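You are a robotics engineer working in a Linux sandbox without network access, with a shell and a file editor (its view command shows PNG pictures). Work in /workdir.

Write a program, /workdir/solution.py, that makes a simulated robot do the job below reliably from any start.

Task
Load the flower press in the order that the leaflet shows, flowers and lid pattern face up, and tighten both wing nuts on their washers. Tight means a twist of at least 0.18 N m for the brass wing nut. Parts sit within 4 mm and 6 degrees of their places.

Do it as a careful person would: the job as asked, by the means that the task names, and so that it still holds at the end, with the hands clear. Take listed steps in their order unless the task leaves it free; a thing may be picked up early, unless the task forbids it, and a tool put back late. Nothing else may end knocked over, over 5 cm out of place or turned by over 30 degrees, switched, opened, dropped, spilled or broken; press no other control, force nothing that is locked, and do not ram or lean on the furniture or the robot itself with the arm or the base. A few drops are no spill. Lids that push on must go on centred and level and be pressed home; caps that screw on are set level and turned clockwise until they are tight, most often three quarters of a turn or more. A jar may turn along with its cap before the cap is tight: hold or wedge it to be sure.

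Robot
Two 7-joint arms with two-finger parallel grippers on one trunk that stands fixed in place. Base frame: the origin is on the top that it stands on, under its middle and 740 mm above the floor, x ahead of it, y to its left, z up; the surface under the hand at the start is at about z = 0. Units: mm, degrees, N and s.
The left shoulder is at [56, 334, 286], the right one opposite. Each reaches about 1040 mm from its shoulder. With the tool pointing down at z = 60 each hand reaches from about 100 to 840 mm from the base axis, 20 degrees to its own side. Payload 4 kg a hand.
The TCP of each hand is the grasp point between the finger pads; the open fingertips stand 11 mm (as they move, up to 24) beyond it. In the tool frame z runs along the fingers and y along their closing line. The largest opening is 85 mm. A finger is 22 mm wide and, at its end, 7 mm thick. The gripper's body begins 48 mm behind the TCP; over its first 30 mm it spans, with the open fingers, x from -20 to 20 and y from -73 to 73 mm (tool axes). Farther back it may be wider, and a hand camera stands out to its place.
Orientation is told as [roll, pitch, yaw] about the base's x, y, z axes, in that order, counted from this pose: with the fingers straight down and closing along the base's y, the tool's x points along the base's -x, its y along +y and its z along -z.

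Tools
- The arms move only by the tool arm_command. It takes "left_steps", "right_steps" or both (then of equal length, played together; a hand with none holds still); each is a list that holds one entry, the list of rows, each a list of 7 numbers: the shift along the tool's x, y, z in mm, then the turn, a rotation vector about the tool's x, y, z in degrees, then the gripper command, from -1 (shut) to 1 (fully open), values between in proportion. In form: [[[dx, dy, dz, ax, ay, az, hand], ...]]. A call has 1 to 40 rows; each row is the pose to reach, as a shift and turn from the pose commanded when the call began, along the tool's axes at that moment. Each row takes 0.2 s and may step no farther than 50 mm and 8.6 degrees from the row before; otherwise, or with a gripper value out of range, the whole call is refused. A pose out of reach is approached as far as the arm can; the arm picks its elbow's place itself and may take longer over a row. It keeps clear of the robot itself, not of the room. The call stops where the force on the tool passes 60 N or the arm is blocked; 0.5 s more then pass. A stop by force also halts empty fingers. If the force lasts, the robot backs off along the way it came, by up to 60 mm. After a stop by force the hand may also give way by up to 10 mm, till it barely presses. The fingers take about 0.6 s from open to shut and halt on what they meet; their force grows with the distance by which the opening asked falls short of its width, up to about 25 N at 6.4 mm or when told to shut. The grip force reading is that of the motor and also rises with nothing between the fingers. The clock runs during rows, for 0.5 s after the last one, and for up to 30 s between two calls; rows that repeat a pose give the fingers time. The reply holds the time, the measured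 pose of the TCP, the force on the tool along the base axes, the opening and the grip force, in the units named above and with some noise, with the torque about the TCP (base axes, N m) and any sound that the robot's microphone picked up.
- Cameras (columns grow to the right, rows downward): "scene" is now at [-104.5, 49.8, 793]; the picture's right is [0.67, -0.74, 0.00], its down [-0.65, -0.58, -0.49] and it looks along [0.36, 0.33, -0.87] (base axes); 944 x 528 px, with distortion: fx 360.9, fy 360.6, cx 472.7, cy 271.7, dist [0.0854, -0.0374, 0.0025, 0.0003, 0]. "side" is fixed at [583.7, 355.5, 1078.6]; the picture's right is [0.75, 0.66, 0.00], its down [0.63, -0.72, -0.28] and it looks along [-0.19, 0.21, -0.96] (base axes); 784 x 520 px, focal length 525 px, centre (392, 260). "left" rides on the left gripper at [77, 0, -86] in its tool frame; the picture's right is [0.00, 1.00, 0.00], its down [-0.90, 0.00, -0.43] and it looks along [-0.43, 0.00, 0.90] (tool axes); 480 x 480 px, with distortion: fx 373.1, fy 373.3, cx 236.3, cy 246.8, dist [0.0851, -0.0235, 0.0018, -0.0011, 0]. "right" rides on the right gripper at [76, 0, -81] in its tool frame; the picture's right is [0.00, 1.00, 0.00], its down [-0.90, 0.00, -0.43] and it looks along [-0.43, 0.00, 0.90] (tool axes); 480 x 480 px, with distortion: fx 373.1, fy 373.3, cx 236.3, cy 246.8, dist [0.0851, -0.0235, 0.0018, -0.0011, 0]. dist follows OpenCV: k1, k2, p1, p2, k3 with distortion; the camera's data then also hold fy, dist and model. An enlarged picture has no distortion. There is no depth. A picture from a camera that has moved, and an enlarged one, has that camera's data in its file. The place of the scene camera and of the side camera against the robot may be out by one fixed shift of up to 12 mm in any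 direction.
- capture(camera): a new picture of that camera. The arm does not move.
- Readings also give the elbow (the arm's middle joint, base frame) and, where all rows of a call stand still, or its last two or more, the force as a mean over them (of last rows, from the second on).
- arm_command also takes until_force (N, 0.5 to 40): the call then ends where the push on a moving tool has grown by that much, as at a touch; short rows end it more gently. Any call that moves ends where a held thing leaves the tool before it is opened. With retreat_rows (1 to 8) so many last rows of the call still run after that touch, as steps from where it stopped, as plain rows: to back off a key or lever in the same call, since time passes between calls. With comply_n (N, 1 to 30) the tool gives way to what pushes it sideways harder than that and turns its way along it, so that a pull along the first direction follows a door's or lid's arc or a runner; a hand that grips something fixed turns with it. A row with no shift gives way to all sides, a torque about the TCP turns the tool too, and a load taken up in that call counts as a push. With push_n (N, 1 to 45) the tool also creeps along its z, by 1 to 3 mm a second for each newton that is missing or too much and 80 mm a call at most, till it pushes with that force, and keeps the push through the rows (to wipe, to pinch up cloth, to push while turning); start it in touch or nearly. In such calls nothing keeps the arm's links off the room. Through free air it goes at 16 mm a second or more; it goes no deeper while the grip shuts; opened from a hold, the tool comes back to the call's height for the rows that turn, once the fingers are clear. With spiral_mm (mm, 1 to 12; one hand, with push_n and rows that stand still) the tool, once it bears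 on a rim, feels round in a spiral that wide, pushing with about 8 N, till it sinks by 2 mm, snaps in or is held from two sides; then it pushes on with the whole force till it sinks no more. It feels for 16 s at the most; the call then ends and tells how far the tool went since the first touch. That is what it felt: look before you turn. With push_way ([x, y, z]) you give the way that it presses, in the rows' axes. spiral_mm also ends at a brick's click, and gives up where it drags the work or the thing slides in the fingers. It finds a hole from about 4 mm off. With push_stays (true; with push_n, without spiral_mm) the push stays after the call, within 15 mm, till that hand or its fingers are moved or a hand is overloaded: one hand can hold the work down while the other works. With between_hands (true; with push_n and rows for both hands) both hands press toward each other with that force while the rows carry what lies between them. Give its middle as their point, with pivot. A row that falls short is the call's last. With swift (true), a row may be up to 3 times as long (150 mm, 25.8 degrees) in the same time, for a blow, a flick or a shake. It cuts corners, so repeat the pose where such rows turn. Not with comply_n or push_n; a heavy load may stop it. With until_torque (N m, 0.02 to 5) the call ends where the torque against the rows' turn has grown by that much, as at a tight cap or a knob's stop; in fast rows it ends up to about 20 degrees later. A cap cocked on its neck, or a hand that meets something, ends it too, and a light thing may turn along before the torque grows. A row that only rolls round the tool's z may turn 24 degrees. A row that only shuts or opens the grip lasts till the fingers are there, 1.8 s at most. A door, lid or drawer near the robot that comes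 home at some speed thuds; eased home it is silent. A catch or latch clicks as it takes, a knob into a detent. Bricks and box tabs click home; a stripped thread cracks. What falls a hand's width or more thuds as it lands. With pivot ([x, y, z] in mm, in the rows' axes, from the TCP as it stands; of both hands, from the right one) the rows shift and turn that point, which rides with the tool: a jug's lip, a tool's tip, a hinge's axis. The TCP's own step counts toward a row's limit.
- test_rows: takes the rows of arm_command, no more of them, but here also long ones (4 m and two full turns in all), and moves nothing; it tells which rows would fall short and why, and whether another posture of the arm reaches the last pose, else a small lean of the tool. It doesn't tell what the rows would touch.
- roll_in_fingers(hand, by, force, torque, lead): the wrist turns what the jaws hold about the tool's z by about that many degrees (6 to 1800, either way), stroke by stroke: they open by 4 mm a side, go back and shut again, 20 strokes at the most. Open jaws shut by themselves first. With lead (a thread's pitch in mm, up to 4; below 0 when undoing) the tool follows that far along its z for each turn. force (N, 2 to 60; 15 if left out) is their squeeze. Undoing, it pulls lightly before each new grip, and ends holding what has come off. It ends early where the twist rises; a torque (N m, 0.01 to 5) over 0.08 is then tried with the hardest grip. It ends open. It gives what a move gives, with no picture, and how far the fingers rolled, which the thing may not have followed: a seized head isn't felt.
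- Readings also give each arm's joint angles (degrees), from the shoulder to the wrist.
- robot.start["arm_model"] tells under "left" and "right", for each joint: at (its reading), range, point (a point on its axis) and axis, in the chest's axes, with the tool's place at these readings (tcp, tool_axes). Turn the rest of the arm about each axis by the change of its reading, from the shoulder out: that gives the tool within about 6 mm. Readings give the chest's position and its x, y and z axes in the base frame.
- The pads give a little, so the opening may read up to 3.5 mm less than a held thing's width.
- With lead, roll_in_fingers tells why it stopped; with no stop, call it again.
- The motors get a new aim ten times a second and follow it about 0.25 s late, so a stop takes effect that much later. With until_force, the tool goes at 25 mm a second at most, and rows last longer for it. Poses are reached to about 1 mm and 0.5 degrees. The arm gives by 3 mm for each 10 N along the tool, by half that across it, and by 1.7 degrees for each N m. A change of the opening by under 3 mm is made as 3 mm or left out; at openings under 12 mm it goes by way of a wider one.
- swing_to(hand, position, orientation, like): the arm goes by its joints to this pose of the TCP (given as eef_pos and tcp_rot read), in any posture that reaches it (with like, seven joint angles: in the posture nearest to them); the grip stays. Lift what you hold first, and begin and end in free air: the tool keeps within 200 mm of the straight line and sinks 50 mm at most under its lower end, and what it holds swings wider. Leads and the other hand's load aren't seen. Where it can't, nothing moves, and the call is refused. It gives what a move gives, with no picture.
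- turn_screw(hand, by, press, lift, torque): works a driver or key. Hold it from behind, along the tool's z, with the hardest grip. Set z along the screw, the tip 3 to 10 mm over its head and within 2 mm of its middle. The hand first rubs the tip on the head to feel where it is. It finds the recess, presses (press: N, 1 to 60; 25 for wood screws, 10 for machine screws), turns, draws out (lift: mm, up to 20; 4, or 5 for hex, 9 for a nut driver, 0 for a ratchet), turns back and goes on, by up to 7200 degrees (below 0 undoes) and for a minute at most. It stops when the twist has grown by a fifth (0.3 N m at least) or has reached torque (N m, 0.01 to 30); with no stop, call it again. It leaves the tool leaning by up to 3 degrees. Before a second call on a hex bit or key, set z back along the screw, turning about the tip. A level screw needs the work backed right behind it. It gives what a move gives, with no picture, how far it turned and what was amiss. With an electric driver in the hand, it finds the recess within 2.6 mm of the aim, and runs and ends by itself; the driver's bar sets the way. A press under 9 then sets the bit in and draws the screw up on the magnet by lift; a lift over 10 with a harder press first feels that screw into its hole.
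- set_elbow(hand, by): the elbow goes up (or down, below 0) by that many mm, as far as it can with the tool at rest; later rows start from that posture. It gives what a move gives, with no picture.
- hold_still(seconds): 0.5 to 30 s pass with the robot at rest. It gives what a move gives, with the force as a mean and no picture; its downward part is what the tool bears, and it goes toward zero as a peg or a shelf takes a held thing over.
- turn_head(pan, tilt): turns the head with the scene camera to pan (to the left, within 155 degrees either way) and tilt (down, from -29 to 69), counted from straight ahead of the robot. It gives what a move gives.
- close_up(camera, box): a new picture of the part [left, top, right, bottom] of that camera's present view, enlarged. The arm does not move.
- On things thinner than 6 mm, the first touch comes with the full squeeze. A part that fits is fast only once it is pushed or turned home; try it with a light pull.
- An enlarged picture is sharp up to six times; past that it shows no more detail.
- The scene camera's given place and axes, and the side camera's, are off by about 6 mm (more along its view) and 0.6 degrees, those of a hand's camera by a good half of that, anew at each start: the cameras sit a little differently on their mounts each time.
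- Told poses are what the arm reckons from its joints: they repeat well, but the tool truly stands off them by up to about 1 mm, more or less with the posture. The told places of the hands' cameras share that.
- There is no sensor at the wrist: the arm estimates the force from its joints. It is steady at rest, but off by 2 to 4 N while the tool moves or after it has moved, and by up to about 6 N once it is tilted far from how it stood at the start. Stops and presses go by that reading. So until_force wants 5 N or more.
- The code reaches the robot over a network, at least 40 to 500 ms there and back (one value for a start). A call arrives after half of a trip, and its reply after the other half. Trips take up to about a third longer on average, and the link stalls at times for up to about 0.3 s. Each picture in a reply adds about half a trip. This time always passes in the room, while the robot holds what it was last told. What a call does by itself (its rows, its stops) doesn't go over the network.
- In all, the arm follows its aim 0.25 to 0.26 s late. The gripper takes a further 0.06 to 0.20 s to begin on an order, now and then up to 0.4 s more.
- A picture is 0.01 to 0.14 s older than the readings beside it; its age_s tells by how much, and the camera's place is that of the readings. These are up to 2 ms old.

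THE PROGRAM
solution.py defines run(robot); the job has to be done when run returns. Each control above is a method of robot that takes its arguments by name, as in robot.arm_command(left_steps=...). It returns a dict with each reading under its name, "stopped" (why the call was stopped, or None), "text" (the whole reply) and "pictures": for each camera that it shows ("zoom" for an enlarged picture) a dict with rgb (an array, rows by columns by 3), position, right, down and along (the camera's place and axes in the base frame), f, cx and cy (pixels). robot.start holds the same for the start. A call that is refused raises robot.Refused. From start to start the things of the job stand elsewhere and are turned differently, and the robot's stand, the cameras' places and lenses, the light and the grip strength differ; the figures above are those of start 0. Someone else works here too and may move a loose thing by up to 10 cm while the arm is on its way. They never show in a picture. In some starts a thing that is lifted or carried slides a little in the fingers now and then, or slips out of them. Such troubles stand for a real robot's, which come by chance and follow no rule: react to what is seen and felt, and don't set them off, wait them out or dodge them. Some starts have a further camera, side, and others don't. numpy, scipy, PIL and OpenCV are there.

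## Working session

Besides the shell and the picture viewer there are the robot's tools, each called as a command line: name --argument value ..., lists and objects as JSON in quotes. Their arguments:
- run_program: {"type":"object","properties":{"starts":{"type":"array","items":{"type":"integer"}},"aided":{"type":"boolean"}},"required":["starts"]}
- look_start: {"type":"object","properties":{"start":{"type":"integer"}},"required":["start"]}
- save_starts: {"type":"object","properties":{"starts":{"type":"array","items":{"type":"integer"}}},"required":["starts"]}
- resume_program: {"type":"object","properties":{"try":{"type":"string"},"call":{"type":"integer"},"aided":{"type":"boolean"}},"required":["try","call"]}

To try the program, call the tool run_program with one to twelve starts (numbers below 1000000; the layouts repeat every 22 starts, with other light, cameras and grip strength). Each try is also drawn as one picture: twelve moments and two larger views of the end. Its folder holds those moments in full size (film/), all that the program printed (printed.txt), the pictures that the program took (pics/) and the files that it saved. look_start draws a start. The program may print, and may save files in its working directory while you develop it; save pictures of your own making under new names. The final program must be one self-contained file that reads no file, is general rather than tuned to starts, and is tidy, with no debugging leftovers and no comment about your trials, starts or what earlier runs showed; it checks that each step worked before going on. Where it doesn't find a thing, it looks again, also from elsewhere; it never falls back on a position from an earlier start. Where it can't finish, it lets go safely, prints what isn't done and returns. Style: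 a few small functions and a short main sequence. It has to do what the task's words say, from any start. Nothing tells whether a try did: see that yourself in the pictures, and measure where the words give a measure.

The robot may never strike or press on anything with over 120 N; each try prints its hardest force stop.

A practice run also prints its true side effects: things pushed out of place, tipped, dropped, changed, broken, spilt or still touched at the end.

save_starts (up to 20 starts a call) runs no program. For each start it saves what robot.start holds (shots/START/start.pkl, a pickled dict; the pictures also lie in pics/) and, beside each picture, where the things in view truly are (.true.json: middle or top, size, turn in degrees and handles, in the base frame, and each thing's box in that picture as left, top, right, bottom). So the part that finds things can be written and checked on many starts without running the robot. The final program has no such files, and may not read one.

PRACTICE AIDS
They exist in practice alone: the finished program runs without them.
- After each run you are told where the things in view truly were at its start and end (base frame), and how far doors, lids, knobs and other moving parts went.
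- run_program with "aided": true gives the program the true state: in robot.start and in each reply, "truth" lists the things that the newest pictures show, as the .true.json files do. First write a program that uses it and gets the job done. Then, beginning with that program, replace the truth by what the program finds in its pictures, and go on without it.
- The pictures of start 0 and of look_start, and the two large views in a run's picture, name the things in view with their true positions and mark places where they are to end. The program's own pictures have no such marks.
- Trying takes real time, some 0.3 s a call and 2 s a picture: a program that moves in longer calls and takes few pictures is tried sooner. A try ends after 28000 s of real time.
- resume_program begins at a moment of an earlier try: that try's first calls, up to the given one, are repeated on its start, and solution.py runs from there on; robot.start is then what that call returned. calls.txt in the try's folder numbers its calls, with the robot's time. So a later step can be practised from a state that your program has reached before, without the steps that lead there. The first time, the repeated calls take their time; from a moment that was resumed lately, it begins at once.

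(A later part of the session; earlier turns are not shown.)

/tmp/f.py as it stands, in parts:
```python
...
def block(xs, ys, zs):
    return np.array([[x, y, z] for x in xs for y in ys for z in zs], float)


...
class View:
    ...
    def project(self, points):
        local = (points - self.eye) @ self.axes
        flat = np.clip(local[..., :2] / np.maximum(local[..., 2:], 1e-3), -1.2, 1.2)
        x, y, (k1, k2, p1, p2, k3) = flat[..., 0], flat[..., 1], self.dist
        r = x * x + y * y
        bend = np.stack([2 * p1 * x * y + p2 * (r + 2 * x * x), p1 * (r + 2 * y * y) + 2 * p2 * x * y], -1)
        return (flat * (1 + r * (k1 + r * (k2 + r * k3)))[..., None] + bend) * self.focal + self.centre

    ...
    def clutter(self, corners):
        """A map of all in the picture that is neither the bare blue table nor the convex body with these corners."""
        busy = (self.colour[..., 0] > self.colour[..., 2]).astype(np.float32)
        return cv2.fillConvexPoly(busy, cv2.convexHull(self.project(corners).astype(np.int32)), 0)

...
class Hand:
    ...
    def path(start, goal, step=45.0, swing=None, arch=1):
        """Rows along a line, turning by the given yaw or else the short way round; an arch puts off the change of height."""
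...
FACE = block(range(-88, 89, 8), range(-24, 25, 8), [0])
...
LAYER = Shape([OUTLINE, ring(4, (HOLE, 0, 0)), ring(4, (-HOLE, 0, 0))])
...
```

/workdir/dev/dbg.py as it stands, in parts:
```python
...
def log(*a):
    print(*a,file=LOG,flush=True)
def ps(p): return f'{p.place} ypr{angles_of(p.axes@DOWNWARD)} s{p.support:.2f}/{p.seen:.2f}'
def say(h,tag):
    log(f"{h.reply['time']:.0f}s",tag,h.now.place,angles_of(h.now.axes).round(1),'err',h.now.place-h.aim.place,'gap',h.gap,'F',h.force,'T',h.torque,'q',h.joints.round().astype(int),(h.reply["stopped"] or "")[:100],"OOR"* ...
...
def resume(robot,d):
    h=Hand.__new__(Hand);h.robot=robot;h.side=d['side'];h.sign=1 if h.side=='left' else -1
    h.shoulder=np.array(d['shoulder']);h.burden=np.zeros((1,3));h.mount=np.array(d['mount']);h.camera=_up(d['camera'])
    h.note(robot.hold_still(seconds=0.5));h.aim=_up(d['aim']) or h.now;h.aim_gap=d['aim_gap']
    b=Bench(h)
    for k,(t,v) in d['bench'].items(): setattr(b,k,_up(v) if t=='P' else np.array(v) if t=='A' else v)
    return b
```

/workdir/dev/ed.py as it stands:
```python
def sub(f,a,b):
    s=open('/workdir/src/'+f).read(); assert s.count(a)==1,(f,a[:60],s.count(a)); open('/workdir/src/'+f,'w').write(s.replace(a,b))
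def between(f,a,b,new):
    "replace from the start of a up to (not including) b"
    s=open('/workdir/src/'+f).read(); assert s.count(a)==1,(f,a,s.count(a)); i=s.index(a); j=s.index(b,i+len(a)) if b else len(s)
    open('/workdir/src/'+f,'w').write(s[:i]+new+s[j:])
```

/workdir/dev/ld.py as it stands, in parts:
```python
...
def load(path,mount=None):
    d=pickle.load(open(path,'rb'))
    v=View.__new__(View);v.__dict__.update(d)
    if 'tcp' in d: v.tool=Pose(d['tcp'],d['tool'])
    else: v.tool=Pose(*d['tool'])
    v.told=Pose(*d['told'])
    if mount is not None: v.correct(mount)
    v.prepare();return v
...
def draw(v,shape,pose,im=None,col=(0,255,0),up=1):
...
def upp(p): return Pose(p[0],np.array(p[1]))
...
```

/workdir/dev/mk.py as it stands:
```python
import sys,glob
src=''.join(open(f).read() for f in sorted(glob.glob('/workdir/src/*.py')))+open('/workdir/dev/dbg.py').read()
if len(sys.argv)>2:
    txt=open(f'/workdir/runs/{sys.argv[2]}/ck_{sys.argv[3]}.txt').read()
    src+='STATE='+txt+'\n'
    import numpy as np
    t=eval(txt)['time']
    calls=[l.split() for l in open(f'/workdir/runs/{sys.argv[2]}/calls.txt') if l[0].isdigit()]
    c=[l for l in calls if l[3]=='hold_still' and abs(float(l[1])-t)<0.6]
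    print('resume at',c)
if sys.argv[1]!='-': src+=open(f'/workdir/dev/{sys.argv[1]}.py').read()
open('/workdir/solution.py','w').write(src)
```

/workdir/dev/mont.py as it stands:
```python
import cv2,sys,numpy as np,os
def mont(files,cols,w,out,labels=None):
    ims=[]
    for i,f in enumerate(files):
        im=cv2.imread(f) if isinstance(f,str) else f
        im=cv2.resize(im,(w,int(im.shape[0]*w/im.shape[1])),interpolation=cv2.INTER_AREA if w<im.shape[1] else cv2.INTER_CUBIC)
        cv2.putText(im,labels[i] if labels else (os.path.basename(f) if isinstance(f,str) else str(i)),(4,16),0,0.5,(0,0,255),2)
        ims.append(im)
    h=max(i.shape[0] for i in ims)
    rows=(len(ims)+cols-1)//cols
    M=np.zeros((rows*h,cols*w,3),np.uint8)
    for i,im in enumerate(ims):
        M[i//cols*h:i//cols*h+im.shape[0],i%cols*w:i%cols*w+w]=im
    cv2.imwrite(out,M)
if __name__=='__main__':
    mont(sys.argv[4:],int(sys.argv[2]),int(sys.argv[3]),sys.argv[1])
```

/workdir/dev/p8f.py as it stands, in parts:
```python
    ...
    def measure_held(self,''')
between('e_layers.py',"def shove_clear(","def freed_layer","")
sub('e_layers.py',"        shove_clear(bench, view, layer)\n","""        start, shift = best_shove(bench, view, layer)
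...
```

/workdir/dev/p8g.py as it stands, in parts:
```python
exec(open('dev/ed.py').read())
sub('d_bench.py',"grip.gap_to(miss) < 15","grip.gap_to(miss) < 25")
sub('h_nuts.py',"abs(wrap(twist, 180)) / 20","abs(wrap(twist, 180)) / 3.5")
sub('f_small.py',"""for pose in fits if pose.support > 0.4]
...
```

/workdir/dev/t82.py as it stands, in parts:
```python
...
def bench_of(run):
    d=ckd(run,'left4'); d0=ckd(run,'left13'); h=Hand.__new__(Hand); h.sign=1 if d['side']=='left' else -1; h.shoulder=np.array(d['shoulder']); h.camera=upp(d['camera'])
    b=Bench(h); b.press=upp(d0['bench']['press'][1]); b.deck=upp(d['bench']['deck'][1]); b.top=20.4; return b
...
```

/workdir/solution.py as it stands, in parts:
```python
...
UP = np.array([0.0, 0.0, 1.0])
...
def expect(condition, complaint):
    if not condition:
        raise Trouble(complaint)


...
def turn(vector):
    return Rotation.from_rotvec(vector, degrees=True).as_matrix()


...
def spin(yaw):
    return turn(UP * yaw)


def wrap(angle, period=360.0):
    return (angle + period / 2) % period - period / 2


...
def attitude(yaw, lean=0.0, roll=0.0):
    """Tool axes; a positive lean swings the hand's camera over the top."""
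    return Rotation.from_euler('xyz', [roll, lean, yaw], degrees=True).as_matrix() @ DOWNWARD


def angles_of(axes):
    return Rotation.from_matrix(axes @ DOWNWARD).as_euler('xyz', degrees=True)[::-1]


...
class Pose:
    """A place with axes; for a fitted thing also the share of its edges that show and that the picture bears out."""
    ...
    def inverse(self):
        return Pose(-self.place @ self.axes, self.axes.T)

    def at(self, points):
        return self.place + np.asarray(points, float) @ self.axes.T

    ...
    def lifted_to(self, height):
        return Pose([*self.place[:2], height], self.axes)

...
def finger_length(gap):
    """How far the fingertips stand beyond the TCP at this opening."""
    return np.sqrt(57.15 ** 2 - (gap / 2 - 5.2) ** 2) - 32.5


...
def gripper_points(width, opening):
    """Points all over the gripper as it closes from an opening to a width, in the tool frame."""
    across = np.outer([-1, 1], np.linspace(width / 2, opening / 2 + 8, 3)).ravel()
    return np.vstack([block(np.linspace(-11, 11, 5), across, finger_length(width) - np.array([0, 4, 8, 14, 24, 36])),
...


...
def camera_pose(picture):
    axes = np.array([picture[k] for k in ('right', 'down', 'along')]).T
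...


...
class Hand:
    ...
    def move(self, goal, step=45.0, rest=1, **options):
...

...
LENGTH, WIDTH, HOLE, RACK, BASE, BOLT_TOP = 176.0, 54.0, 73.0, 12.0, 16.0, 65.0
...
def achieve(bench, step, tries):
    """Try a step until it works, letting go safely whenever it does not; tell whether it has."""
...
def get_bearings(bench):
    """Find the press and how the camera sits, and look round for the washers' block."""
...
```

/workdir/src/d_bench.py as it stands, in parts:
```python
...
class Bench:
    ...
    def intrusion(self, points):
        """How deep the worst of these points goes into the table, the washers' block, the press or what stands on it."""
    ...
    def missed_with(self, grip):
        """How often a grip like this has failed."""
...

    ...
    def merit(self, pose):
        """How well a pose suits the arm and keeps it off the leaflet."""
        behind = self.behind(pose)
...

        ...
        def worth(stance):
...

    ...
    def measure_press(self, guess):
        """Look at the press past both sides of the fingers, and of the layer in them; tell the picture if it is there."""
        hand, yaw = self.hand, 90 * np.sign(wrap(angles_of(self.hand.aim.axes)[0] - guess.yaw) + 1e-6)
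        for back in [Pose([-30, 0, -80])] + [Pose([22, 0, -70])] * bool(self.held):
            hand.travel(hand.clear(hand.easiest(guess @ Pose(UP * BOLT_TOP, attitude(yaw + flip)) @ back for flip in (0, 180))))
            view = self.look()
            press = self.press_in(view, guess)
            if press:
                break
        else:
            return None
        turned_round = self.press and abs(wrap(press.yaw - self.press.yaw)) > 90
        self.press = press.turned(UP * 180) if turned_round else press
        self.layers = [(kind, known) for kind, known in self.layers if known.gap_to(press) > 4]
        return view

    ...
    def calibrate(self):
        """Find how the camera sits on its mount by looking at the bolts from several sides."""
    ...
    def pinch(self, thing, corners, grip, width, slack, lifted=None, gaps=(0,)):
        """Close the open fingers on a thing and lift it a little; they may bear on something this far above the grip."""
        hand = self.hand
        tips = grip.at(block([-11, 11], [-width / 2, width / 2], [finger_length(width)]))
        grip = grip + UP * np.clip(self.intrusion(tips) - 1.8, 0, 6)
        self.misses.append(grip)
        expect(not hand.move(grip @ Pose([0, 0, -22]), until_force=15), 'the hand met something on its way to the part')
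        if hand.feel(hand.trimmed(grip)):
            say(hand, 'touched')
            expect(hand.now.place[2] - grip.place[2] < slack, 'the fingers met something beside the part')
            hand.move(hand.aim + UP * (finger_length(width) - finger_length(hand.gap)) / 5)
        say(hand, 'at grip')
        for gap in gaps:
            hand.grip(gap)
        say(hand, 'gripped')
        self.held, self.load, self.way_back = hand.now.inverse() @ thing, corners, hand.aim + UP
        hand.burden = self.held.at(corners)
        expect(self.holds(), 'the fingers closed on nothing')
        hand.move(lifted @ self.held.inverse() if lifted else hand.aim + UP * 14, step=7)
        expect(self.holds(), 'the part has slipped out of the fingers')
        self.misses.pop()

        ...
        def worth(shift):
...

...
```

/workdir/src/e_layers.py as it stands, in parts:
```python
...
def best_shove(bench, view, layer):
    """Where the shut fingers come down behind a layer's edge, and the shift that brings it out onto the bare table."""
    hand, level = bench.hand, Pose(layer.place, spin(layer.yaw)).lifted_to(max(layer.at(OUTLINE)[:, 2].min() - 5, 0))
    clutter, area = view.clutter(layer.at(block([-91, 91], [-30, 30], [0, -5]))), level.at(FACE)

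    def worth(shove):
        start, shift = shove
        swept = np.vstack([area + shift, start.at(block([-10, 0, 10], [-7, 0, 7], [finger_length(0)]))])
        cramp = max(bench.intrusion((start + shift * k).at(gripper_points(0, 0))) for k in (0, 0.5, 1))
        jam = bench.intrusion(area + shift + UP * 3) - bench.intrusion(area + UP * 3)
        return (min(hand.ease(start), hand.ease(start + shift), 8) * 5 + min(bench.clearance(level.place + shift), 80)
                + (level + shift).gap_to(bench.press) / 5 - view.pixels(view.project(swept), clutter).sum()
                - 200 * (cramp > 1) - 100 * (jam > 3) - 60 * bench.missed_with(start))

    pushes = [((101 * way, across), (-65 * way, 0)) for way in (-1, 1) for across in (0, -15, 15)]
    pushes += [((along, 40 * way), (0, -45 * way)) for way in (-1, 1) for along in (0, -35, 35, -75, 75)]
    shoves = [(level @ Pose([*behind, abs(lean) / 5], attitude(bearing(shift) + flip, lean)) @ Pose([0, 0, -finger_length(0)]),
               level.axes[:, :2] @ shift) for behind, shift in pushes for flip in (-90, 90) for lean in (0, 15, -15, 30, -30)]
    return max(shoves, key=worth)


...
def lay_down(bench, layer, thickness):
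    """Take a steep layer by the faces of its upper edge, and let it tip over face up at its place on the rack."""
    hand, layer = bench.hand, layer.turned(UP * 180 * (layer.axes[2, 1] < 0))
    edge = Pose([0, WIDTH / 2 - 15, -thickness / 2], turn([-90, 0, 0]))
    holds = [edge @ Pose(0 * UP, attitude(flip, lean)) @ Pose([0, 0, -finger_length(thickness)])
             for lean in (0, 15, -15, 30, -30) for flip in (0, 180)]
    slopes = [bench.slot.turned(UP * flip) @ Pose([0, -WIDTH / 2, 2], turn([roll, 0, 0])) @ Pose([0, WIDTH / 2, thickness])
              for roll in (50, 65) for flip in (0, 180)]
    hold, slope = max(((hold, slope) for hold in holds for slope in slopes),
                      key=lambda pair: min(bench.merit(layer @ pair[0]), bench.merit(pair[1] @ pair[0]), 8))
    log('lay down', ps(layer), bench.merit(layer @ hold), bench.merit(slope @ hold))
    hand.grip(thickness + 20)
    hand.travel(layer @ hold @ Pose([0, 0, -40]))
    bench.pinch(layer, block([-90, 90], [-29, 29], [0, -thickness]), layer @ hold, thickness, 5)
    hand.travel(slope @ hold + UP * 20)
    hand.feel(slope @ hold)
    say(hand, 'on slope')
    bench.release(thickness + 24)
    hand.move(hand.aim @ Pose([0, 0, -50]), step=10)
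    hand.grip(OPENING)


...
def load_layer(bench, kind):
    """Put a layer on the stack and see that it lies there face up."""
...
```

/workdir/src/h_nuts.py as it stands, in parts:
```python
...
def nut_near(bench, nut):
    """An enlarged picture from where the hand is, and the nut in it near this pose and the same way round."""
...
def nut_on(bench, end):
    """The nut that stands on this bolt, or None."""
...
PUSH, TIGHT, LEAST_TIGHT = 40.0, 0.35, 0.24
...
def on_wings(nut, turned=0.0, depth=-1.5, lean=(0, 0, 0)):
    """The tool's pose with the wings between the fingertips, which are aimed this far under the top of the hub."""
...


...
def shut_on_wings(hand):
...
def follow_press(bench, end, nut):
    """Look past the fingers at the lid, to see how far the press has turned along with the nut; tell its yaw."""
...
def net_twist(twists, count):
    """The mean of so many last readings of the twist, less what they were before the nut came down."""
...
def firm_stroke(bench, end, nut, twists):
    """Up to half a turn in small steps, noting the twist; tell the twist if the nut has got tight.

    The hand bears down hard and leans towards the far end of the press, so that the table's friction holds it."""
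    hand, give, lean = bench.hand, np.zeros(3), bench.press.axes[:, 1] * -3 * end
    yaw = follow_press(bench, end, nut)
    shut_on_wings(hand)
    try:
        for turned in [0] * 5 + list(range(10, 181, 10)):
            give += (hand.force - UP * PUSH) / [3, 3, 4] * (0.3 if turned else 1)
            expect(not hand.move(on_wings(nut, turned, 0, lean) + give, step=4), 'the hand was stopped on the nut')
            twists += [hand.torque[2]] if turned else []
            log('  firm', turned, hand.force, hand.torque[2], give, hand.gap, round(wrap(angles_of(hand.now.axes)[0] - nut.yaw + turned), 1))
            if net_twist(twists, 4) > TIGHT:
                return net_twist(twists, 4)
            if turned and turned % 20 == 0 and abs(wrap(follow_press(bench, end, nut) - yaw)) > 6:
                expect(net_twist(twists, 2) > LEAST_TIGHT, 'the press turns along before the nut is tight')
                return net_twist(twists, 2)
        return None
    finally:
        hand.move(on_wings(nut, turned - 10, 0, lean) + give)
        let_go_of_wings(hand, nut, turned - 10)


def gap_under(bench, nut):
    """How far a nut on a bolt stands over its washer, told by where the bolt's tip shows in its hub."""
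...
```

```bash
cd /workdir; cat > /tmp/p3.py <<'EOF'
exec(open('dev/ed.py').read())
between('h_nuts.py','''    hand, give, lean = bench.hand, np.zeros(3)''','''        return None
    finally:''','''    def bear_down(gain):
        give[:] += (hand.force - UP * PUSH) / [3, 3, 4] * gain
        expect(not hand.move(on_wings(nut, turned, 0, lean) + give, step=4), 'the hand was stopped on the nut')
        log('  firm', turned, hand.force, hand.torque[2], give, hand.gap, round(wrap(angles_of(hand.now.axes)[0] - nut.yaw + turned), 1))

    hand, give, lean, turned = bench.hand, np.zeros(3), bench.press.axes[:, 1] * -3 * end, 0
    follow_press(bench, end, nut)
    shut_on_wings(hand)
    try:
        for _ in range(5):
            bear_down(1)
        yaw = follow_press(bench, end, nut)
        for turned in range(10, 181, 10):
            bear_down(0.3)
            twists.append(hand.torque[2])
            if net_twist(twists, 4) > TIGHT:
                return net_twist(twists, 4)
            if turned % 20 == 0 and abs(wrap(follow_press(bench, end, nut) - yaw)) > 6:
                expect(net_twist(twists, 2) > LEAST_TIGHT, 'the press turns along before the nut is tight')
                return net_twist(twists, 2)
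''')
sub('d_bench.py','''        say(hand, 'gripped')
''','''        say(hand, 'gripped')
        log('width', round(width, 1), hand.gap)
        expect(hand.gap < width + 2.5, 'the fingers have closed on more than the part')
''')
between('e_layers.py','''    hand, layer = bench.hand, layer.turned(UP * 180 * (layer.axes[2, 1] < 0))''','''    log('lay down\'''','''    def worth(hold, slope):
        grip = layer @ hold
        cramp = max(bench.intrusion(grip.at(gripper_points(thickness, thickness + 20))) - 2, 0)
        return (min(bench.merit(grip), bench.merit(slope @ hold), 8) - abs(hold.place[0]) / 10
                - 8 * cramp - 30 * bench.missed_with(grip))

    hand, layer = bench.hand, layer.turned(UP * 180 * (layer.axes[2, 1] < 0))
    edges = [Pose([shift, WIDTH / 2 - 15, -thickness / 2], turn([-90, 0, 0])) for shift in (0, 15, -15, 30, -30, 45, -45)]
    holds = [edge @ Pose(0 * UP, attitude(flip, lean)) @ Pose([0, 0, -finger_length(thickness)])
             for edge in edges for lean in (0, 15, -15, 30, -30) for flip in (0, 180)]
    slopes = [bench.slot.turned(UP * flip) @ Pose([0, -WIDTH / 2, 2], turn([roll, 0, 0])) @ Pose([0, WIDTH / 2, thickness])
              for roll in (50, 65) for flip in (0, 180)]
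    hold, slope = max(((hold, slope) for hold in holds for slope in slopes), key=lambda pair: worth(*pair))
''')
sub('e_layers.py',"log('lay down', ps(layer),","log('lay down', ps(layer), ps(hold), worth(hold, slope),")
EOF
python /tmp/p3.py; sed -n '/^def firm_stroke/,/^def gap_under/p' src/h_nuts.py; sed -n '/^def lay_down/,/^def turn_over/p' src/e_layers.py
cat > dev/x21.py <<'EOF'
def fresh(robot,side,press,top,gap):
    d=dict(side=side,shoulder=[56,333 if side=='left' else -333,286],mount=[0]*6,camera=None,aim=None,aim_gap=gap,bench={})
    b=resume(robot,d); h=b.hand; h.mount=np.zeros(6); h.camera=h.now.inverse()@camera_pose(robot.capture(camera=side)['pictures'][side])
    b.press=Pose([*press[:2],0],spin(press[2])); b.top=top
    h.grip(gap); h.move(h.aim.lifted_to(max(h.aim.place[2],150)))
    return b
def run(robot):
    global gripper_points
    t=robot.start['time']
    if t<200:
        b=fresh(robot,'left',(420,508,0),BASE,72); get_bearings(b); b.slot=Pose([646,507,RACK],spin(5))
        first=[1]; real=b.intrusion; pinch=b.pinch
        def once(*a,**k):
            b.intrusion=real; return pinch(*a,**k)
        def step():
            if first:
                first.pop(); b.left_at=np.array([520,510,100.]); b.intrusion=lambda p:0.0; b.pinch=once
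            load_layer(b,'card')
        log('DONE' if achieve(b,step,5) else 'FAILED',b.hand.reply['time'])
    else:
        b=fresh(robot,'left',(372,620,-37) if t>700 else (379,629,-29),52.6,45); b.calibrate()
        end=next(e for e in (-1,1) if nut_on(b,e))
        def rel(tag):
            n=nut_on(b,end); _,n=nut_near(b,n); log('REL',tag,round(wrap(n.yaw-b.press.yaw,180),1),'press',round(b.press.yaw,1),ps(b.press)); gap_under(b,n)
        rel('before'); print(achieve(b,partial(tighten_nut,b,end),4)); rel('after')
EOF
python dev/mk.py x21
```

```text
def firm_stroke(bench, end, nut, twists):
    """Up to half a turn in small steps, noting the twist; tell the twist if the nut has got tight.

    The hand bears down hard and leans towards the far end of the press, so that the table's friction holds it."""
    def bear_down(gain):
        give[:] += (hand.force - UP * PUSH) / [3, 3, 4] * gain
        expect(not hand.move(on_wings(nut, turned, 0, lean) + give, step=4), 'the hand was stopped on the nut')
        log('  firm', turned, hand.force, hand.torque[2], give, hand.gap, round(wrap(angles_of(hand.now.axes)[0] - nut.yaw + turned), 1))

    hand, give, lean, turned = bench.hand, np.zeros(3), bench.press.axes[:, 1] * -3 * end, 0
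    follow_press(bench, end, nut)
    shut_on_wings(hand)
    try:
        for _ in range(5):
            bear_down(1)
        yaw = follow_press(bench, end, nut)
        for turned in range(10, 181, 10):
            bear_down(0.3)
            twists.append(hand.torque[2])
            if net_twist(twists, 4) > TIGHT:
                return net_twist(twists, 4)
            if turned % 20 == 0 and abs(wrap(follow_press(bench, end, nut) - yaw)) > 6:
                expect(net_twist(twists, 2) > LEAST_TIGHT, 'the press turns along before the nut is tight')
                return net_twist(twists, 2)
        return None
    finally:
        hand.move(on_wings(nut, turned - 10, 0, lean) + give)
        let_go_of_wings(hand, nut, turned - 10)


def gap_under(bench, nut):
def lay_down(bench, layer, thickness):
    """Take a steep layer by the faces of its upper edge, and let it tip over face up at its place on the rack."""
    def worth(hold, slope):
        grip = layer @ hold
        cramp = max(bench.intrusion(grip.at(gripper_points(thickness, thickness + 20))) - 2, 0)
        return (min(bench.merit(grip), bench.merit(slope @ hold), 8) - abs(hold.place[0]) / 10
                - 8 * cramp - 30 * bench.missed_with(grip))

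    hand, layer = bench.hand, layer.turned(UP * 180 * (layer.axes[2, 1] < 0))
    edges = [Pose([shift, WIDTH / 2 - 15, -thickness / 2], turn([-90, 0, 0])) for shift in (0, 15, -15, 30, -30, 45, -45)]
    holds = [edge @ Pose(0 * UP, attitude(flip, lean)) @ Pose([0, 0, -finger_length(thickness)])
             for edge in edges for lean in (0, 15, -15, 30, -30) for flip in (0, 180)]
    slopes = [bench.slot.turned(UP * flip) @ Pose([0, -WIDTH / 2, 2], turn([roll, 0, 0])) @ Pose([0, WIDTH / 2, thickness])
              for roll in (50, 65) for flip in (0, 180)]
    hold, slope = max(((hold, slope) for hold in holds for slope in slopes), key=lambda pair: worth(*pair))
    log('lay down', ps(layer), ps(hold), worth(hold, slope), bench.merit(layer @ hold), bench.merit(slope @ hold))
    hand.grip(thickness + 20)
    hand.travel(layer @ hold @ Pose([0, 0, -40]))
    bench.pinch(layer, block([-90, 90], [-29, 29], [0, -thickness]), layer @ hold, thickness, 5)
    hand.travel(slope @ hold + UP * 20)
    hand.feel(slope @ hold)
    say(hand, 'on slope')
    bench.release(thickness + 24)
    hand.move(hand.aim @ Pose([0, 0, -50]), step=10)
    hand.grip(OPENING)


def turn_over(bench, thickness):
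```

resume_program --try "063_start84" --call 55

```text
start 84: the program ran to its end; ended at 492 s after 155 calls; force stops 0; side effects: none; picture: runs/064_start84/film.png
truly, at the start (base frame, mm): flower press base middle [420.0, 508.0, 33.0], turned 180.0 degrees; corrugated card layer middle [633.0, 672.0, 14.0], turned -175.0 degrees; blue daisy blotter middle [215.0, 493.0, 14.0], turned 179.0 degrees; corrugated card layer middle [216.0, 576.0, 14.0], turned 179.0 degrees; cream fern blotter middle [639.0, 590.0, 14.0], turned -175.0 degrees; corrugated card layer middle [646.0, 507.0, 14.0], turned -175.0 degrees; pink viola blotter middle [218.0, 659.0, 14.0], turned 179.0 degrees; corrugated card layer middle [213.0, 410.0, 14.0], turned 179.0 degrees; wooden press lid middle [653.0, 424.0, 17.0], turned -175.0 degrees; steel washer middle [454.0, 379.0, 16.0], turned 178.0 degrees; steel washer middle [404.0, 381.0, 16.0], turned 178.0 degrees; brass wing nut middle [473.0, 447.0, 6.0], turned 149.0 degrees; brass wing nut middle [471.0, 595.0, 6.0], turned -68.0 degrees; flower press leaflet middle [457.0, 209.0, 133.0], turned 173.0 degrees; hardware block middle [429.0, 380.0, 8.0], turned 178.0 degrees; white tray middle [580.0, -35.0, 12.0], turned 0.0 degrees
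truly, at the end (base frame, mm): flower press base middle [407.0, 562.0, 33.0], turned -161.0 degrees; corrugated card layer middle [637.0, 673.0, 14.0], turned -176.0 degrees; blue daisy blotter middle [215.0, 493.0, 14.0], turned 179.0 degrees; corrugated card layer middle [216.0, 576.0, 14.0], turned 179.0 degrees; cream fern blotter middle [629.0, 608.0, 16.0], turned -155.0 degrees; corrugated card layer middle [564.0, 403.0, 2.0], turned -88.0 degrees; pink viola blotter middle [218.0, 659.0, 14.0], turned 179.0 degrees; corrugated card layer middle [213.0, 410.0, 14.0], turned 179.0 degrees; wooden press lid middle [655.0, 424.0, 17.0], turned -176.0 degrees; steel washer middle [454.0, 371.0, 16.0], turned 173.0 degrees; steel washer middle [405.0, 376.0, 16.0], turned 173.0 degrees; brass wing nut middle [473.0, 447.0, 6.0], turned 149.0 degrees; brass wing nut middle [471.0, 625.0, 6.0], turned -117.0 degrees; ribbed drying rack middle [647.0, 548.0, 6.0], turned -176.0 degrees; hardware block middle [430.0, 371.0, 8.0], turned 172.0 degrees; flower press leaflet middle [457.0, 209.0, 133.0], turned 173.0 degrees
Trying again: the fingers have closed on more than the part.
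Trying again: the fingers met something beside the part.
Trying again: the fingers met something beside the part.
Trying again: the fingers met something beside the part.
Trying again: the fingers met something beside the part.
```

resume_program --try "063_start95" --call 587

```text
start 95: the program ran to its end; ended at 834 s after 84 calls; force stops 0; side effects: none; picture: runs/065_start95/film.png
truly, at the start (base frame, mm): flower press base middle [422.0, 592.0, 33.0], turned 125.0 degrees; corrugated card layer middle [643.0, 671.0, 14.0], turned 179.0 degrees; blue daisy blotter middle [164.0, 508.0, 14.0], turned 173.0 degrees; corrugated card layer middle [173.0, 591.0, 14.0], turned 173.0 degrees; cream fern blotter middle [642.0, 588.0, 14.0], turned 179.0 degrees; corrugated card layer middle [642.0, 505.0, 14.0], turned 179.0 degrees; pink viola blotter middle [183.0, 673.0, 14.0], turned 173.0 degrees; corrugated card layer middle [154.0, 426.0, 14.0], turned 173.0 degrees; wooden press lid middle [641.0, 422.0, 17.0], turned 179.0 degrees; steel washer middle [445.0, 402.0, 16.0], turned -180.0 degrees; steel washer middle [395.0, 402.0, 16.0], turned -180.0 degrees; brass wing nut middle [402.0, 453.0, 6.0], turned 165.0 degrees; brass wing nut middle [427.0, 713.0, 6.0], turned -13.0 degrees; flower press leaflet middle [404.0, 219.0, 133.0], turned 168.0 degrees; pink mailer left front ear middle [-117.0, 654.0, 2.0], turned to -0.0 degrees (shut 90.0, open 0.0); pink mailer left inner wall middle [-33.0, 570.0, 2.0], turned to 0.0 degrees (shut 90.0, open 0.0)
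truly, at the end (base frame, mm): flower press base middle [372.0, 620.0, 33.0], turned 144.0 degrees; corrugated card layer middle [372.0, 619.0, 25.0], turned -36.0 degrees; blue daisy blotter middle [372.0, 620.0, 22.0], turned -37.0 degrees; corrugated card layer middle [372.0, 619.0, 33.0], turned -36.0 degrees; cream fern blotter middle [372.0, 620.0, 29.0], turned 144.0 degrees; corrugated card layer middle [372.0, 620.0, 18.0], turned 144.0 degrees; pink viola blotter middle [373.0, 620.0, 37.0], turned 143.0 degrees; corrugated card layer middle [372.0, 621.0, 41.0], turned -36.0 degrees; wooden press lid middle [372.0, 620.0, 48.0], turned -36.0 degrees; steel washer middle [431.0, 577.0, 54.0], turned -168.0 degrees; steel washer middle [314.0, 663.0, 54.0], turned -150.0 degrees; brass wing nut middle [402.0, 453.0, 6.0], turned 165.0 degrees; brass wing nut middle [431.0, 577.0, 64.0], turned -134.0 degrees; ribbed drying rack middle [169.0, 549.0, 6.0], turned 173.0 degrees; hardware block middle [420.0, 402.0, 8.0], turned -180.0 degrees; flower press leaflet middle [404.0, 219.0, 133.0], turned 168.0 degrees
truly, parts that move: pink mailer left front ear turns from 90 (shut) to 0 (open) degrees: -0 at the start, -0 to -0 on the way, -0 at the end; pink mailer left inner wall turns from 90 (shut) to 0 (open) degrees: 0 at the start, 0 to 0 on the way, 0 at the end; pink mailer left wall top turns from 90 (shut) to 0 (open) degrees: 0 at the start, 0 to 0 on the way, 0 at the end
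A wing nut is tight at 0.36 N m.
True
```

```bash
cd /workdir; cut -c1-190 runs/065_start95/log.txt | grep -v "^top\|^bolts"; echo ======; cut -c1-230 runs/064_start84/log.txt | grep -v "^top\|^bolts\|board"
```

```text
mount [ -1.32   0.9   -0.46  -0.06   0.2   -0.   372.32 620.54 -37.36] misfit 0.37639603070873584 1.1479658449317185 6
NUT ON? [324.59 668.47  75.99] ypr[ 159.8    -1.58 -177.26] s0.40/0.99 [10.33  3.3  17.99]
NUT ON? [431.67 576.76  55.3 ] ypr[76.44 -0.18 -0.16] s0.95/1.00 [ 1.25  0.16 -2.7 ]
NUT ON? [431.68 576.76  55.3 ] ypr[76.45 -0.19 -0.15] s0.95/1.00 [ 1.26  0.16 -2.7 ]
nut [431.67 576.76  55.3 ] ypr[76.44 -0.16 -0.17] s0.95/1.00
REL before -66.2 press -37.3 [372.38 620.88   0.  ] ypr[-37.33   0.     0.  ] s0.00/0.00
nut [431.68 576.76  55.29] ypr[76.45 -0.16 -0.17] s0.95/1.00
GAP 0.14 tip 1.00
NUT ON? [431.67 576.76  55.3 ] ypr[76.45 -0.18 -0.17] s0.95/1.00 [ 1.25  0.16 -2.7 ]
nut [431.79 576.69  55.69] ypr[76.32 -0.05  0.33] s0.95/1.00
over [431.79 576.69  55.69] ypr[-103.68    0.05   -0.33] s0.00/0.00
IDLE [-0.11  0.08  0.01  0.   -0.07 -0.01 -0.05 -0.07 -0.13 -0.08 -0.02 -0.03]
   lid -0.0 1.0 0.53
  firm 0 [-4.3 -2.5 18.6] -0.06 [ -0.37   0.97 -10.15] 3.2 -0.1
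  firm 0 [-2.6 -2.3 25.3] -0.05 [ -1.8    0.13 -15.5 ] 3.2 -0.2
  firm 0 [-3.2 -2.2 30.8] -0.06 [ -2.67  -0.63 -19.18] 3.2 -0.1
  firm 0 [-3.7 -2.3 36.1] -0.06 [ -3.73  -1.37 -21.48] 3.6 -0.1
  firm 0 [-1.1 -1.2 36.8] -0.05 [ -4.97  -2.13 -22.45] 3.6 -0.1
   lid 0.3 1.0 0.48
  firm 10 [-0.9 -1.6 35.1] 0.26 [ -5.08  -2.25 -22.69] 3.6 0.7
  firm 20 [-1.1 -1.4 36.3] 0.31 [ -5.17  -2.41 -23.06] 3.6 0.8
   lid -0.0 0.98 0.43
  firm 30 [-1.8 -0.6 36.9] 0.35 [ -5.28  -2.55 -23.34] 3.6 0.8
  firm 40 [ 0.7 -3.2 37.6] 0.32 [ -5.46  -2.61 -23.57] 4.0 0.8
NUT ON? [431.49 576.52  55.23] ypr[46.43  0.05 -0.21] s0.96/1.00 [ 1.25  0.1  -2.77]
nut [431.48 576.55  55.22] ypr[46.41  0.07 -0.21] s0.96/1.00
GAP 0.08 tip 1.00
NUT ON? [431.59 576.52  55.26] ypr[46.42  0.08 -0.2 ] s0.96/1.00 [ 1.15  0.01 -2.74]
nut [431.59 576.47  55.14] ypr[46.39  0.13 -0.2 ] s0.97/1.00
REL after 82.6 press -36.2 [371.53 619.61   0.  ] ypr[-36.18   0.     0.  ] s0.00/0.00
nut [431.57 576.5   55.17] ypr[46.41  0.11 -0.21] s0.96/1.00
GAP 0.08 tip 1.00
======
mount [ -5.1    0.16   4.68   0.26  -0.15  -0.07 420.93 507.96   0.04] misfit 0.7438836920245855 2.2684388375205344 6
deck [430.34 376.83   8.  ] ypr[177.55   0.     0.  ] s0.97/1.00
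fallen [ 85.1  -14.76  43.17] ypr[57.64  0.63 59.27] s0.00/0.00 0.82 1 4
lay down [506.04 493.26  43.17] ypr[57.68  0.63 59.27] s0.00/0.00 [ 0.   36.57 -2.2 ] ypr[180.   0. -90.] s0.00/0.00 8.0 9.971264802875313 12.0
193s at grip [488.7 504.7  73.3] [ 58.    0.7 -30.8] err [ 0.07 -0.12 -0.15] gap 24.5 F [ 0.1  1.4 -0.1] T [-0.41 -0.09 -0.1 ] q [ -18   41   33  117  -76   53 -131]  
199s gripped [488.3 505.6  74. ] [ 58.    0.6 -30. ] err [-0.33  0.78  0.55] gap 15.6 F [-0.2  1.4  1.5] T [-0.17  0.15 -0.06] q [ -18   40   34  117  -75   52 -132]  
width 4.4 15.6
TROUBLE the fingers have closed on more than the part 198.7 None
fallen [ 97.36 -26.11  20.56] ypr[53.77  0.77 36.35] s0.00/0.00 0.93 1 2
cramp 9.3 1 False
room [-20.71  77.27   0.  ] 34 0 48
247s on bolt [493.7 508.2  79.8] [0.3 0.1 0.1] err [-0.23  0.19 -0.31] gap 5.5 F [-0.3 -0.5 -0.2] T [ 0.08 -0.2   0.13] q [  -6   39   25  100  -22   46 -138]  
252s dragged [473.  585.7  79.6] [0.4 0.1 0.1] err [-0.17  0.43 -0.51] gap 5.5 F [ 1.3  0.8 -0.9] T [-0.15 -0.07  0.12] q [ -16   41   25   97  -22   47 -129]  
fallen [  79.49 -111.69   19.48] ypr[35.77 -0.11 35.73] s0.00/0.00 0.87 1 2
cramp 10.2 0 False
shove [ 56.11 -79.24  24.47] ypr[ 35.77   0.   180.  ] s0.00/0.00 [ 26.3  -36.51   0.  ]
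304s behind it [486.3 505.5  24.3] [-125.     0.1   -0.3] err [-0.12  0.19 -0.43] gap 0.0 F [ 0.3  1.3 -0.4] T [-0.18 -0.02 -0.06] q [-17  43   8 103  -9  34 -25]  
307s shoved [523.5 479.3  24.3] [-125.     0.1   -0.3] err [ 0.23 -0.18 -0.43] gap 0.0 F [ 0.1  1.4 -0.3] T [-0.39  0.15 -0.02] q [-12  45   9  98 -10  38 -29]  
fallen [ 112.52 -145.89    4.35] ypr[70.86  0.17  1.23] s0.00/0.00 0.87 1 2
cramp 2.8 1 False
layer card [562.22 461.16   4.52] ypr[90.13 -0.09 -0.07] s0.87/1.00 card (0, 180, 0)
347s touched [564.6 460.6  28.3] [-89.4  -0.2   1. ] err [0. 0. 0.] gap 67.9 F [-1.6  0.1  2. ] T [ 0.14 -0.19 -0.07] q [ -5  48  16  92 -18  42 -61] stopped in row 7 (left hand): the force on the tool changed by as much as was as
TROUBLE the fingers met something beside the part 346.7 stopped in row 7 (left hand): the force on the tool changed by as much as was asked; the commanded pose now lies on the row's line, as far along as the tool got
fallen [ 112.32 -145.38    4.14] ypr[70.86 -0.07  0.34] s0.00/0.00 0.85 1 2
cramp 3.8 2 False
layer card [562.32 461.27   4.47] ypr[90.02 -0.1   0.01] s0.86/1.00 card (-18, 180, 20)
380s touched [565.5 490.6  30.8] [-90.2 -17.7   1. ] err [0. 0. 0.] gap 67.9 F [-1.3 -0.4  2.5] T [-0.18 -0.23 -0.14] q [-20  53  12  81 -30  59 -42] stopped in row 7 (left hand): the force on the tool changed by as much as was as
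TROUBLE the fingers met something beside the part 379.7 stopped in row 7 (left hand): the force on the tool changed by as much as was asked; the commanded pose now lies on the row's line, as far along as the tool got
fallen [ 112.21 -145.58    3.94] ypr[70.91  0.11 -0.27] s0.00/0.00 0.86 1 2
cramp 4.0 3 False
shove [142.59 -49.22  27.07] ypr[-19.09  30.   180.  ] s0.00/0.00 [-21.25 -61.43   0.  ]
412s behind it [558.2 561.9  26.9] [-179.9  -30.3    0.1] err [-0.95  0.15 -0.49] gap 0.0 F [-1.9  0.1  2.3] T [-0.12 -0.44  0.04] q [-18  73   7  39   4  97  21]  
416s shoved [558.6 496.9  27.2] [-179.9  -30.3    0. ] err [-0.59  0.15 -0.19] gap 0.0 F [ 0.2 -0.5  0.5] T [-0.11  0.03  0.14] q [-13  69   6  47   3  93  15]  
fallen [  96.59 -203.05    5.31] ypr[72.33  0.6   2.01] s0.00/0.00 0.82 1 2
cramp 3.9 1 False
layer card [564.33 402.73   4.55] ypr[91.44 -0.05 -0.02] s0.88/1.00 card (-12, 180, 0)
457s touched [567.2 411.2  39.8] [-88.6 -11.9   0.8] err [0. 0. 0.] gap 68.9 F [-0.7  0.9  2. ] T [-0.25 -0.07  0.  ] q [-14  47   4  90 -20  47 -60] stopped in row 4 (left hand): the force on the tool changed by as much as was as
TROUBLE the fingers met something beside the part 456.6 stopped in row 4 (left hand): the force on the tool changed by as much as was asked; the commanded pose now lies on the row's line, as far along as the tool got
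fallen [  95.2  -201.94    3.83] ypr[72.17  0.2  -0.11] s0.00/0.00 0.87 1 2
cramp 2.8 2 False
layer card [564.43 402.75   4.65] ypr[91.51 -0.06  0.1 ] s0.88/1.00 card (0, 180, 40)
490s touched [566.2 442.7  37.7] [-88.6  -0.1   1. ] err [0. 0. 0.] gap 68.9 F [-1.6  0.3  1.8] T [-0.05 -0.31  0.06] q [ -7  46   9  92 -10  42 -70] stopped in row 4 (left hand): the force on the tool changed by as much as was as
TROUBLE the fingers met something beside the part 489.6 stopped in row 4 (left hand): the force on the tool changed by as much as was asked; the commanded pose now lies on the row's line, as far along as the tool got
FAILED 492.0
```

```bash
cd /workdir; grep -n "^FACE\|^OUTLINE" src/*.py; ls runs/064_start84/*.pkl | xargs -n1 basename | tr '\n' ' '; cat > dev/t96.py <<'EOF'
exec(open('/workdir/dev/ld.py').read())
ims=[]
for f in sorted(glob.glob('/workdir/runs/064_start84/v*_fallen.pkl')):
    v=load(f)
    if v.boards: ims.append(draw(v,LAYER,upp(v.boards[0]))); print(os.path.basename(f),ps(upp(v.boards[0])),ps(upp(v.press)))
mont(ims,4,400,'/workdir/view/a.png')
EOF
python dev/t96.py
```

```text
src/c_boards.py:19:FACE = block(range(-88, 89, 8), range(-24, 25, 8), [0])
src/c_boards.py:20:OUTLINE = rounded(LENGTH, WIDTH)
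v001_fallen.pkl v002_fallen.pkl v003_fallen.pkl v004_fallen.pkl v005_fallen.pkl v006_fallen.pkl v007_fallen.pkl v008_fallen.pkl v009_fallen.pkl v010_fallen.pkl v011_fallen.pkl v012_fallen.pkl v013_fallen.pkl v014_fallen.pkl v015_fallen.pkl v016_fallen.pkl v017_fallen.pkl v018_fallen.pkl v004_fallen.pkl [506.04 493.26  43.17] ypr[57.68  0.63 59.27] s0.00/0.00 [420.93 507.96   0.  ] ypr[0.04 0.   0.  ] s0.00/0.00
v006_fallen.pkl [518.31 481.92  20.56] ypr[53.81  0.77 36.35] s0.00/0.00 [420.93 507.96   0.  ] ypr[0.04 0.   0.  ] s0.00/0.00
v008_fallen.pkl [519.19 482.14  19.42] ypr[54.96 -0.11 35.73] s0.00/0.00 [407.4  561.5   -0.06] ypr[19.19  0.    0.  ] s0.00/0.00
v010_fallen.pkl [562.01 460.56   4.41] ypr[89.99  0.17  1.23] s0.00/0.00 [407.9  561.54   0.07] ypr[19.12  0.    0.  ] s0.00/0.00
v012_fallen.pkl [561.65 460.97   4.21] ypr[89.98 -0.07  0.34] s0.00/0.00 [407.9  561.54   0.07] ypr[19.12  0.    0.  ] s0.00/0.00
v014_fallen.pkl [561.61 460.75   4.01] ypr[90.04  0.11 -0.27] s0.00/0.00 [407.9  561.54   0.07] ypr[19.12  0.    0.  ] s0.00/0.00
v016_fallen.pkl [565.43 401.57   5.24] ypr[91.52  0.6   2.01] s0.00/0.00 [407.44 561.57  -0.08] ypr[19.2  0.   0. ] s0.00/0.00
v018_fallen.pkl [563.75 402.16   3.76] ypr[91.36  0.2  -0.11] s0.00/0.00 [407.44 561.57  -0.08] ypr[19.2  0.   0. ] s0.00/0.00
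```

View /workdir/view/a.png

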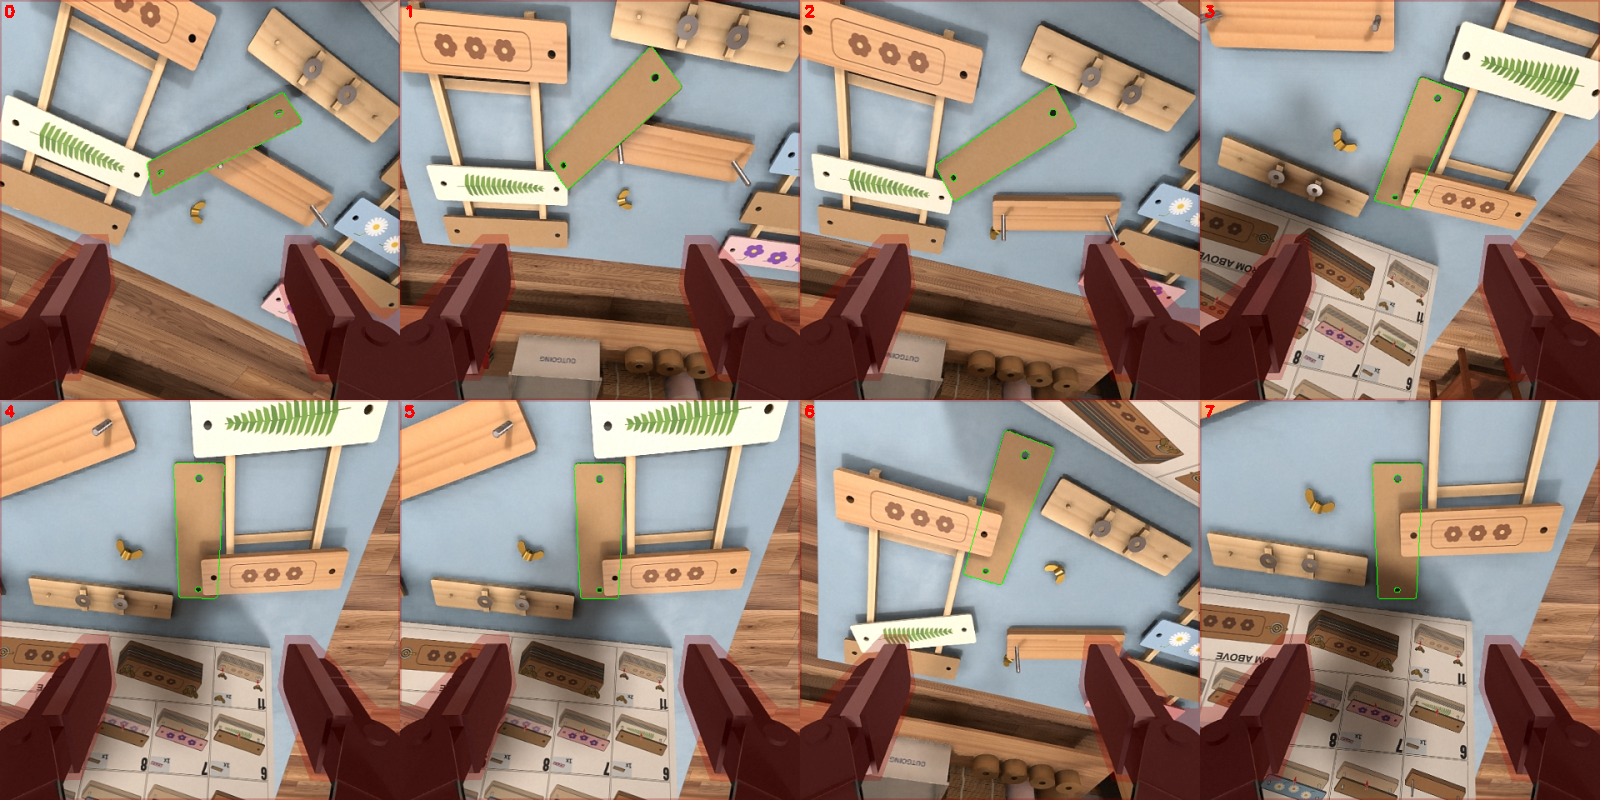

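```bash
cd /workdir; cat > dev/t97.py <<'EOF'
exec(open('/workdir/dev/t82.py').read().split("if __name__")[0])
import re
def show(b,v,layer,tag):
    start,shift=best_shove(b,v,layer); im=draw(v,LAYER,layer); draw(v,LAYER,Pose(layer.place,spin(layer.yaw)).lifted_to(4)+shift,im,(0,0,255))
    cv2.circle(im,tuple(v.project(start.at([0,0,finger_length(0)])).astype(int).tolist()),5,(255,0,0),-1); print(tag,shift,angles_of(start.axes)); return im
ims=[]
for name in ('v008','v014'):
    v=load(f'/workdir/runs/064_start84/{name}_fallen.pkl'); b=bench_of('044_start40'); b.top=BASE; b.press=upp(v.press); b.deck=Pose([430.3,376.8,8],spin(-2.45))
    ims.append(show(b,v,upp(v.boards[0]),name))
cv2.imwrite('/workdir/view/%s.png'%sys.argv[1],np.hstack(ims))
EOF
python dev/t97.py c1
cat > /tmp/p4.py <<'EOF'
exec(open('dev/ed.py').read())
sub('e_layers.py','''    clutter, area = view.clutter(layer.at(block([-91, 91], [-30, 30], [0, -5]))), level.at(FACE)
''','''    clutter, area = view.clutter(layer.at(block([-91, 91], [-30, 30], [0, -5]))), level.at(FACE)
    finger_room = level.at(block(range(-12, 13, 4), np.outer([-1, 1], range(32, 57, 4)).ravel(), [0]))
''')
sub('e_layers.py','''np.vstack([area + shift, start.at(''','''np.vstack([area + shift, finger_room + shift, start.at(''')
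EOF
python /tmp/p4.py; python dev/t97.py c2; python -c "
import cv2,numpy as np
cv2.imwrite('view/a.png',np.vstack([cv2.imread('view/c1.png'),cv2.imread('view/c2.png')]))"; grep -n "swept = " src/e_layers.py | awk '{print length}'
```

```text
v008 [ 36.85 -25.83   0.  ] [-125.04    0.      0.  ]
v014 [  0.04 -65.     0.  ] [-179.96  -30.      0.  ]
v008 [ 36.85 -25.83   0.  ] [-125.04    0.      0.  ]
v014 [  0.04 -65.     0.  ] [-179.96  -30.      0.  ]
128
```

View /workdir/view/a.png

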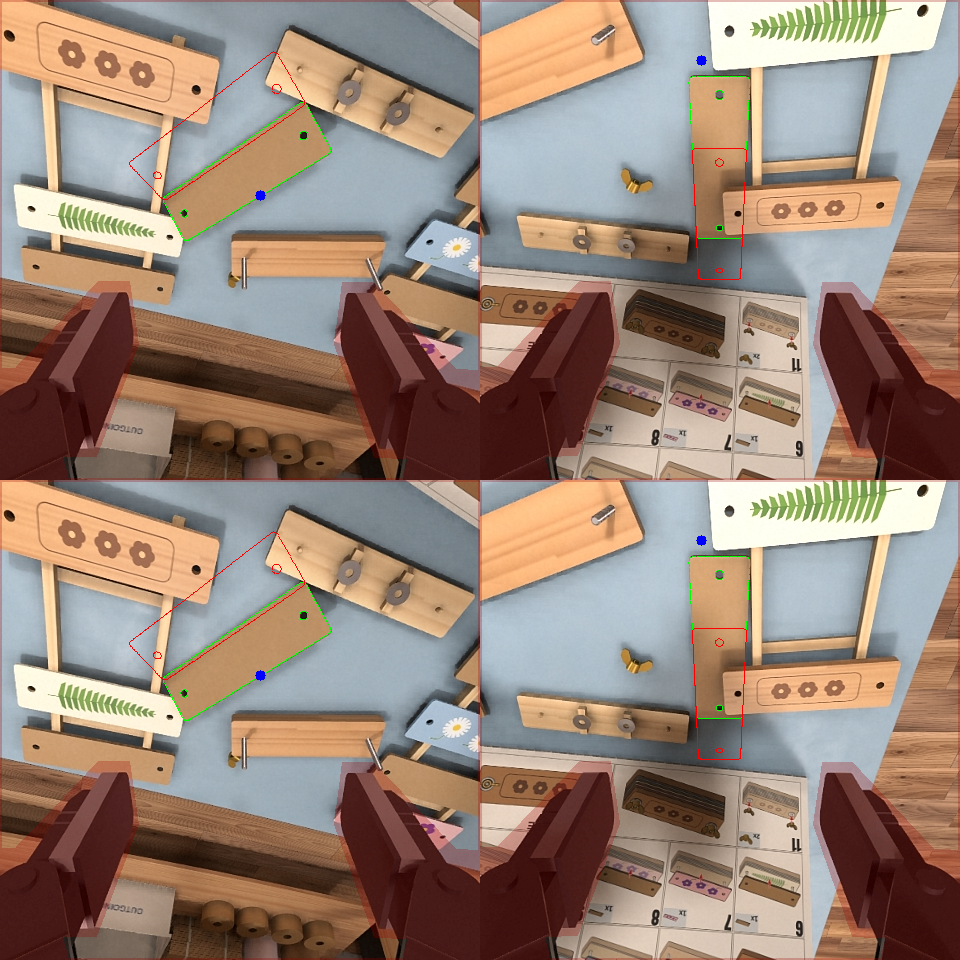

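```bash
cd /workdir; cat > /tmp/p5.py <<'EOF'
exec(open('dev/ed.py').read())
sub('e_layers.py','''    finger_room = level.at(block(range(-12, 13, 4), np.outer([-1, 1], range(32, 57, 4)).ravel(), [0]))
''','')
sub('e_layers.py','''finger_room + shift, ''','')
EOF
python /tmp/p5.py; sed 's/; b.intrusion=lambda p:0.0; b.pinch=once//' dev/x21.py > dev/x22.py; diff dev/x21.py dev/x22.py; python dev/mk.py x22
```

```text
17c17
<                 first.pop(); b.left_at=np.array([520,510,100.]); b.intrusion=lambda p:0.0; b.pinch=once
---
>                 first.pop(); b.left_at=np.array([520,510,100.])
```

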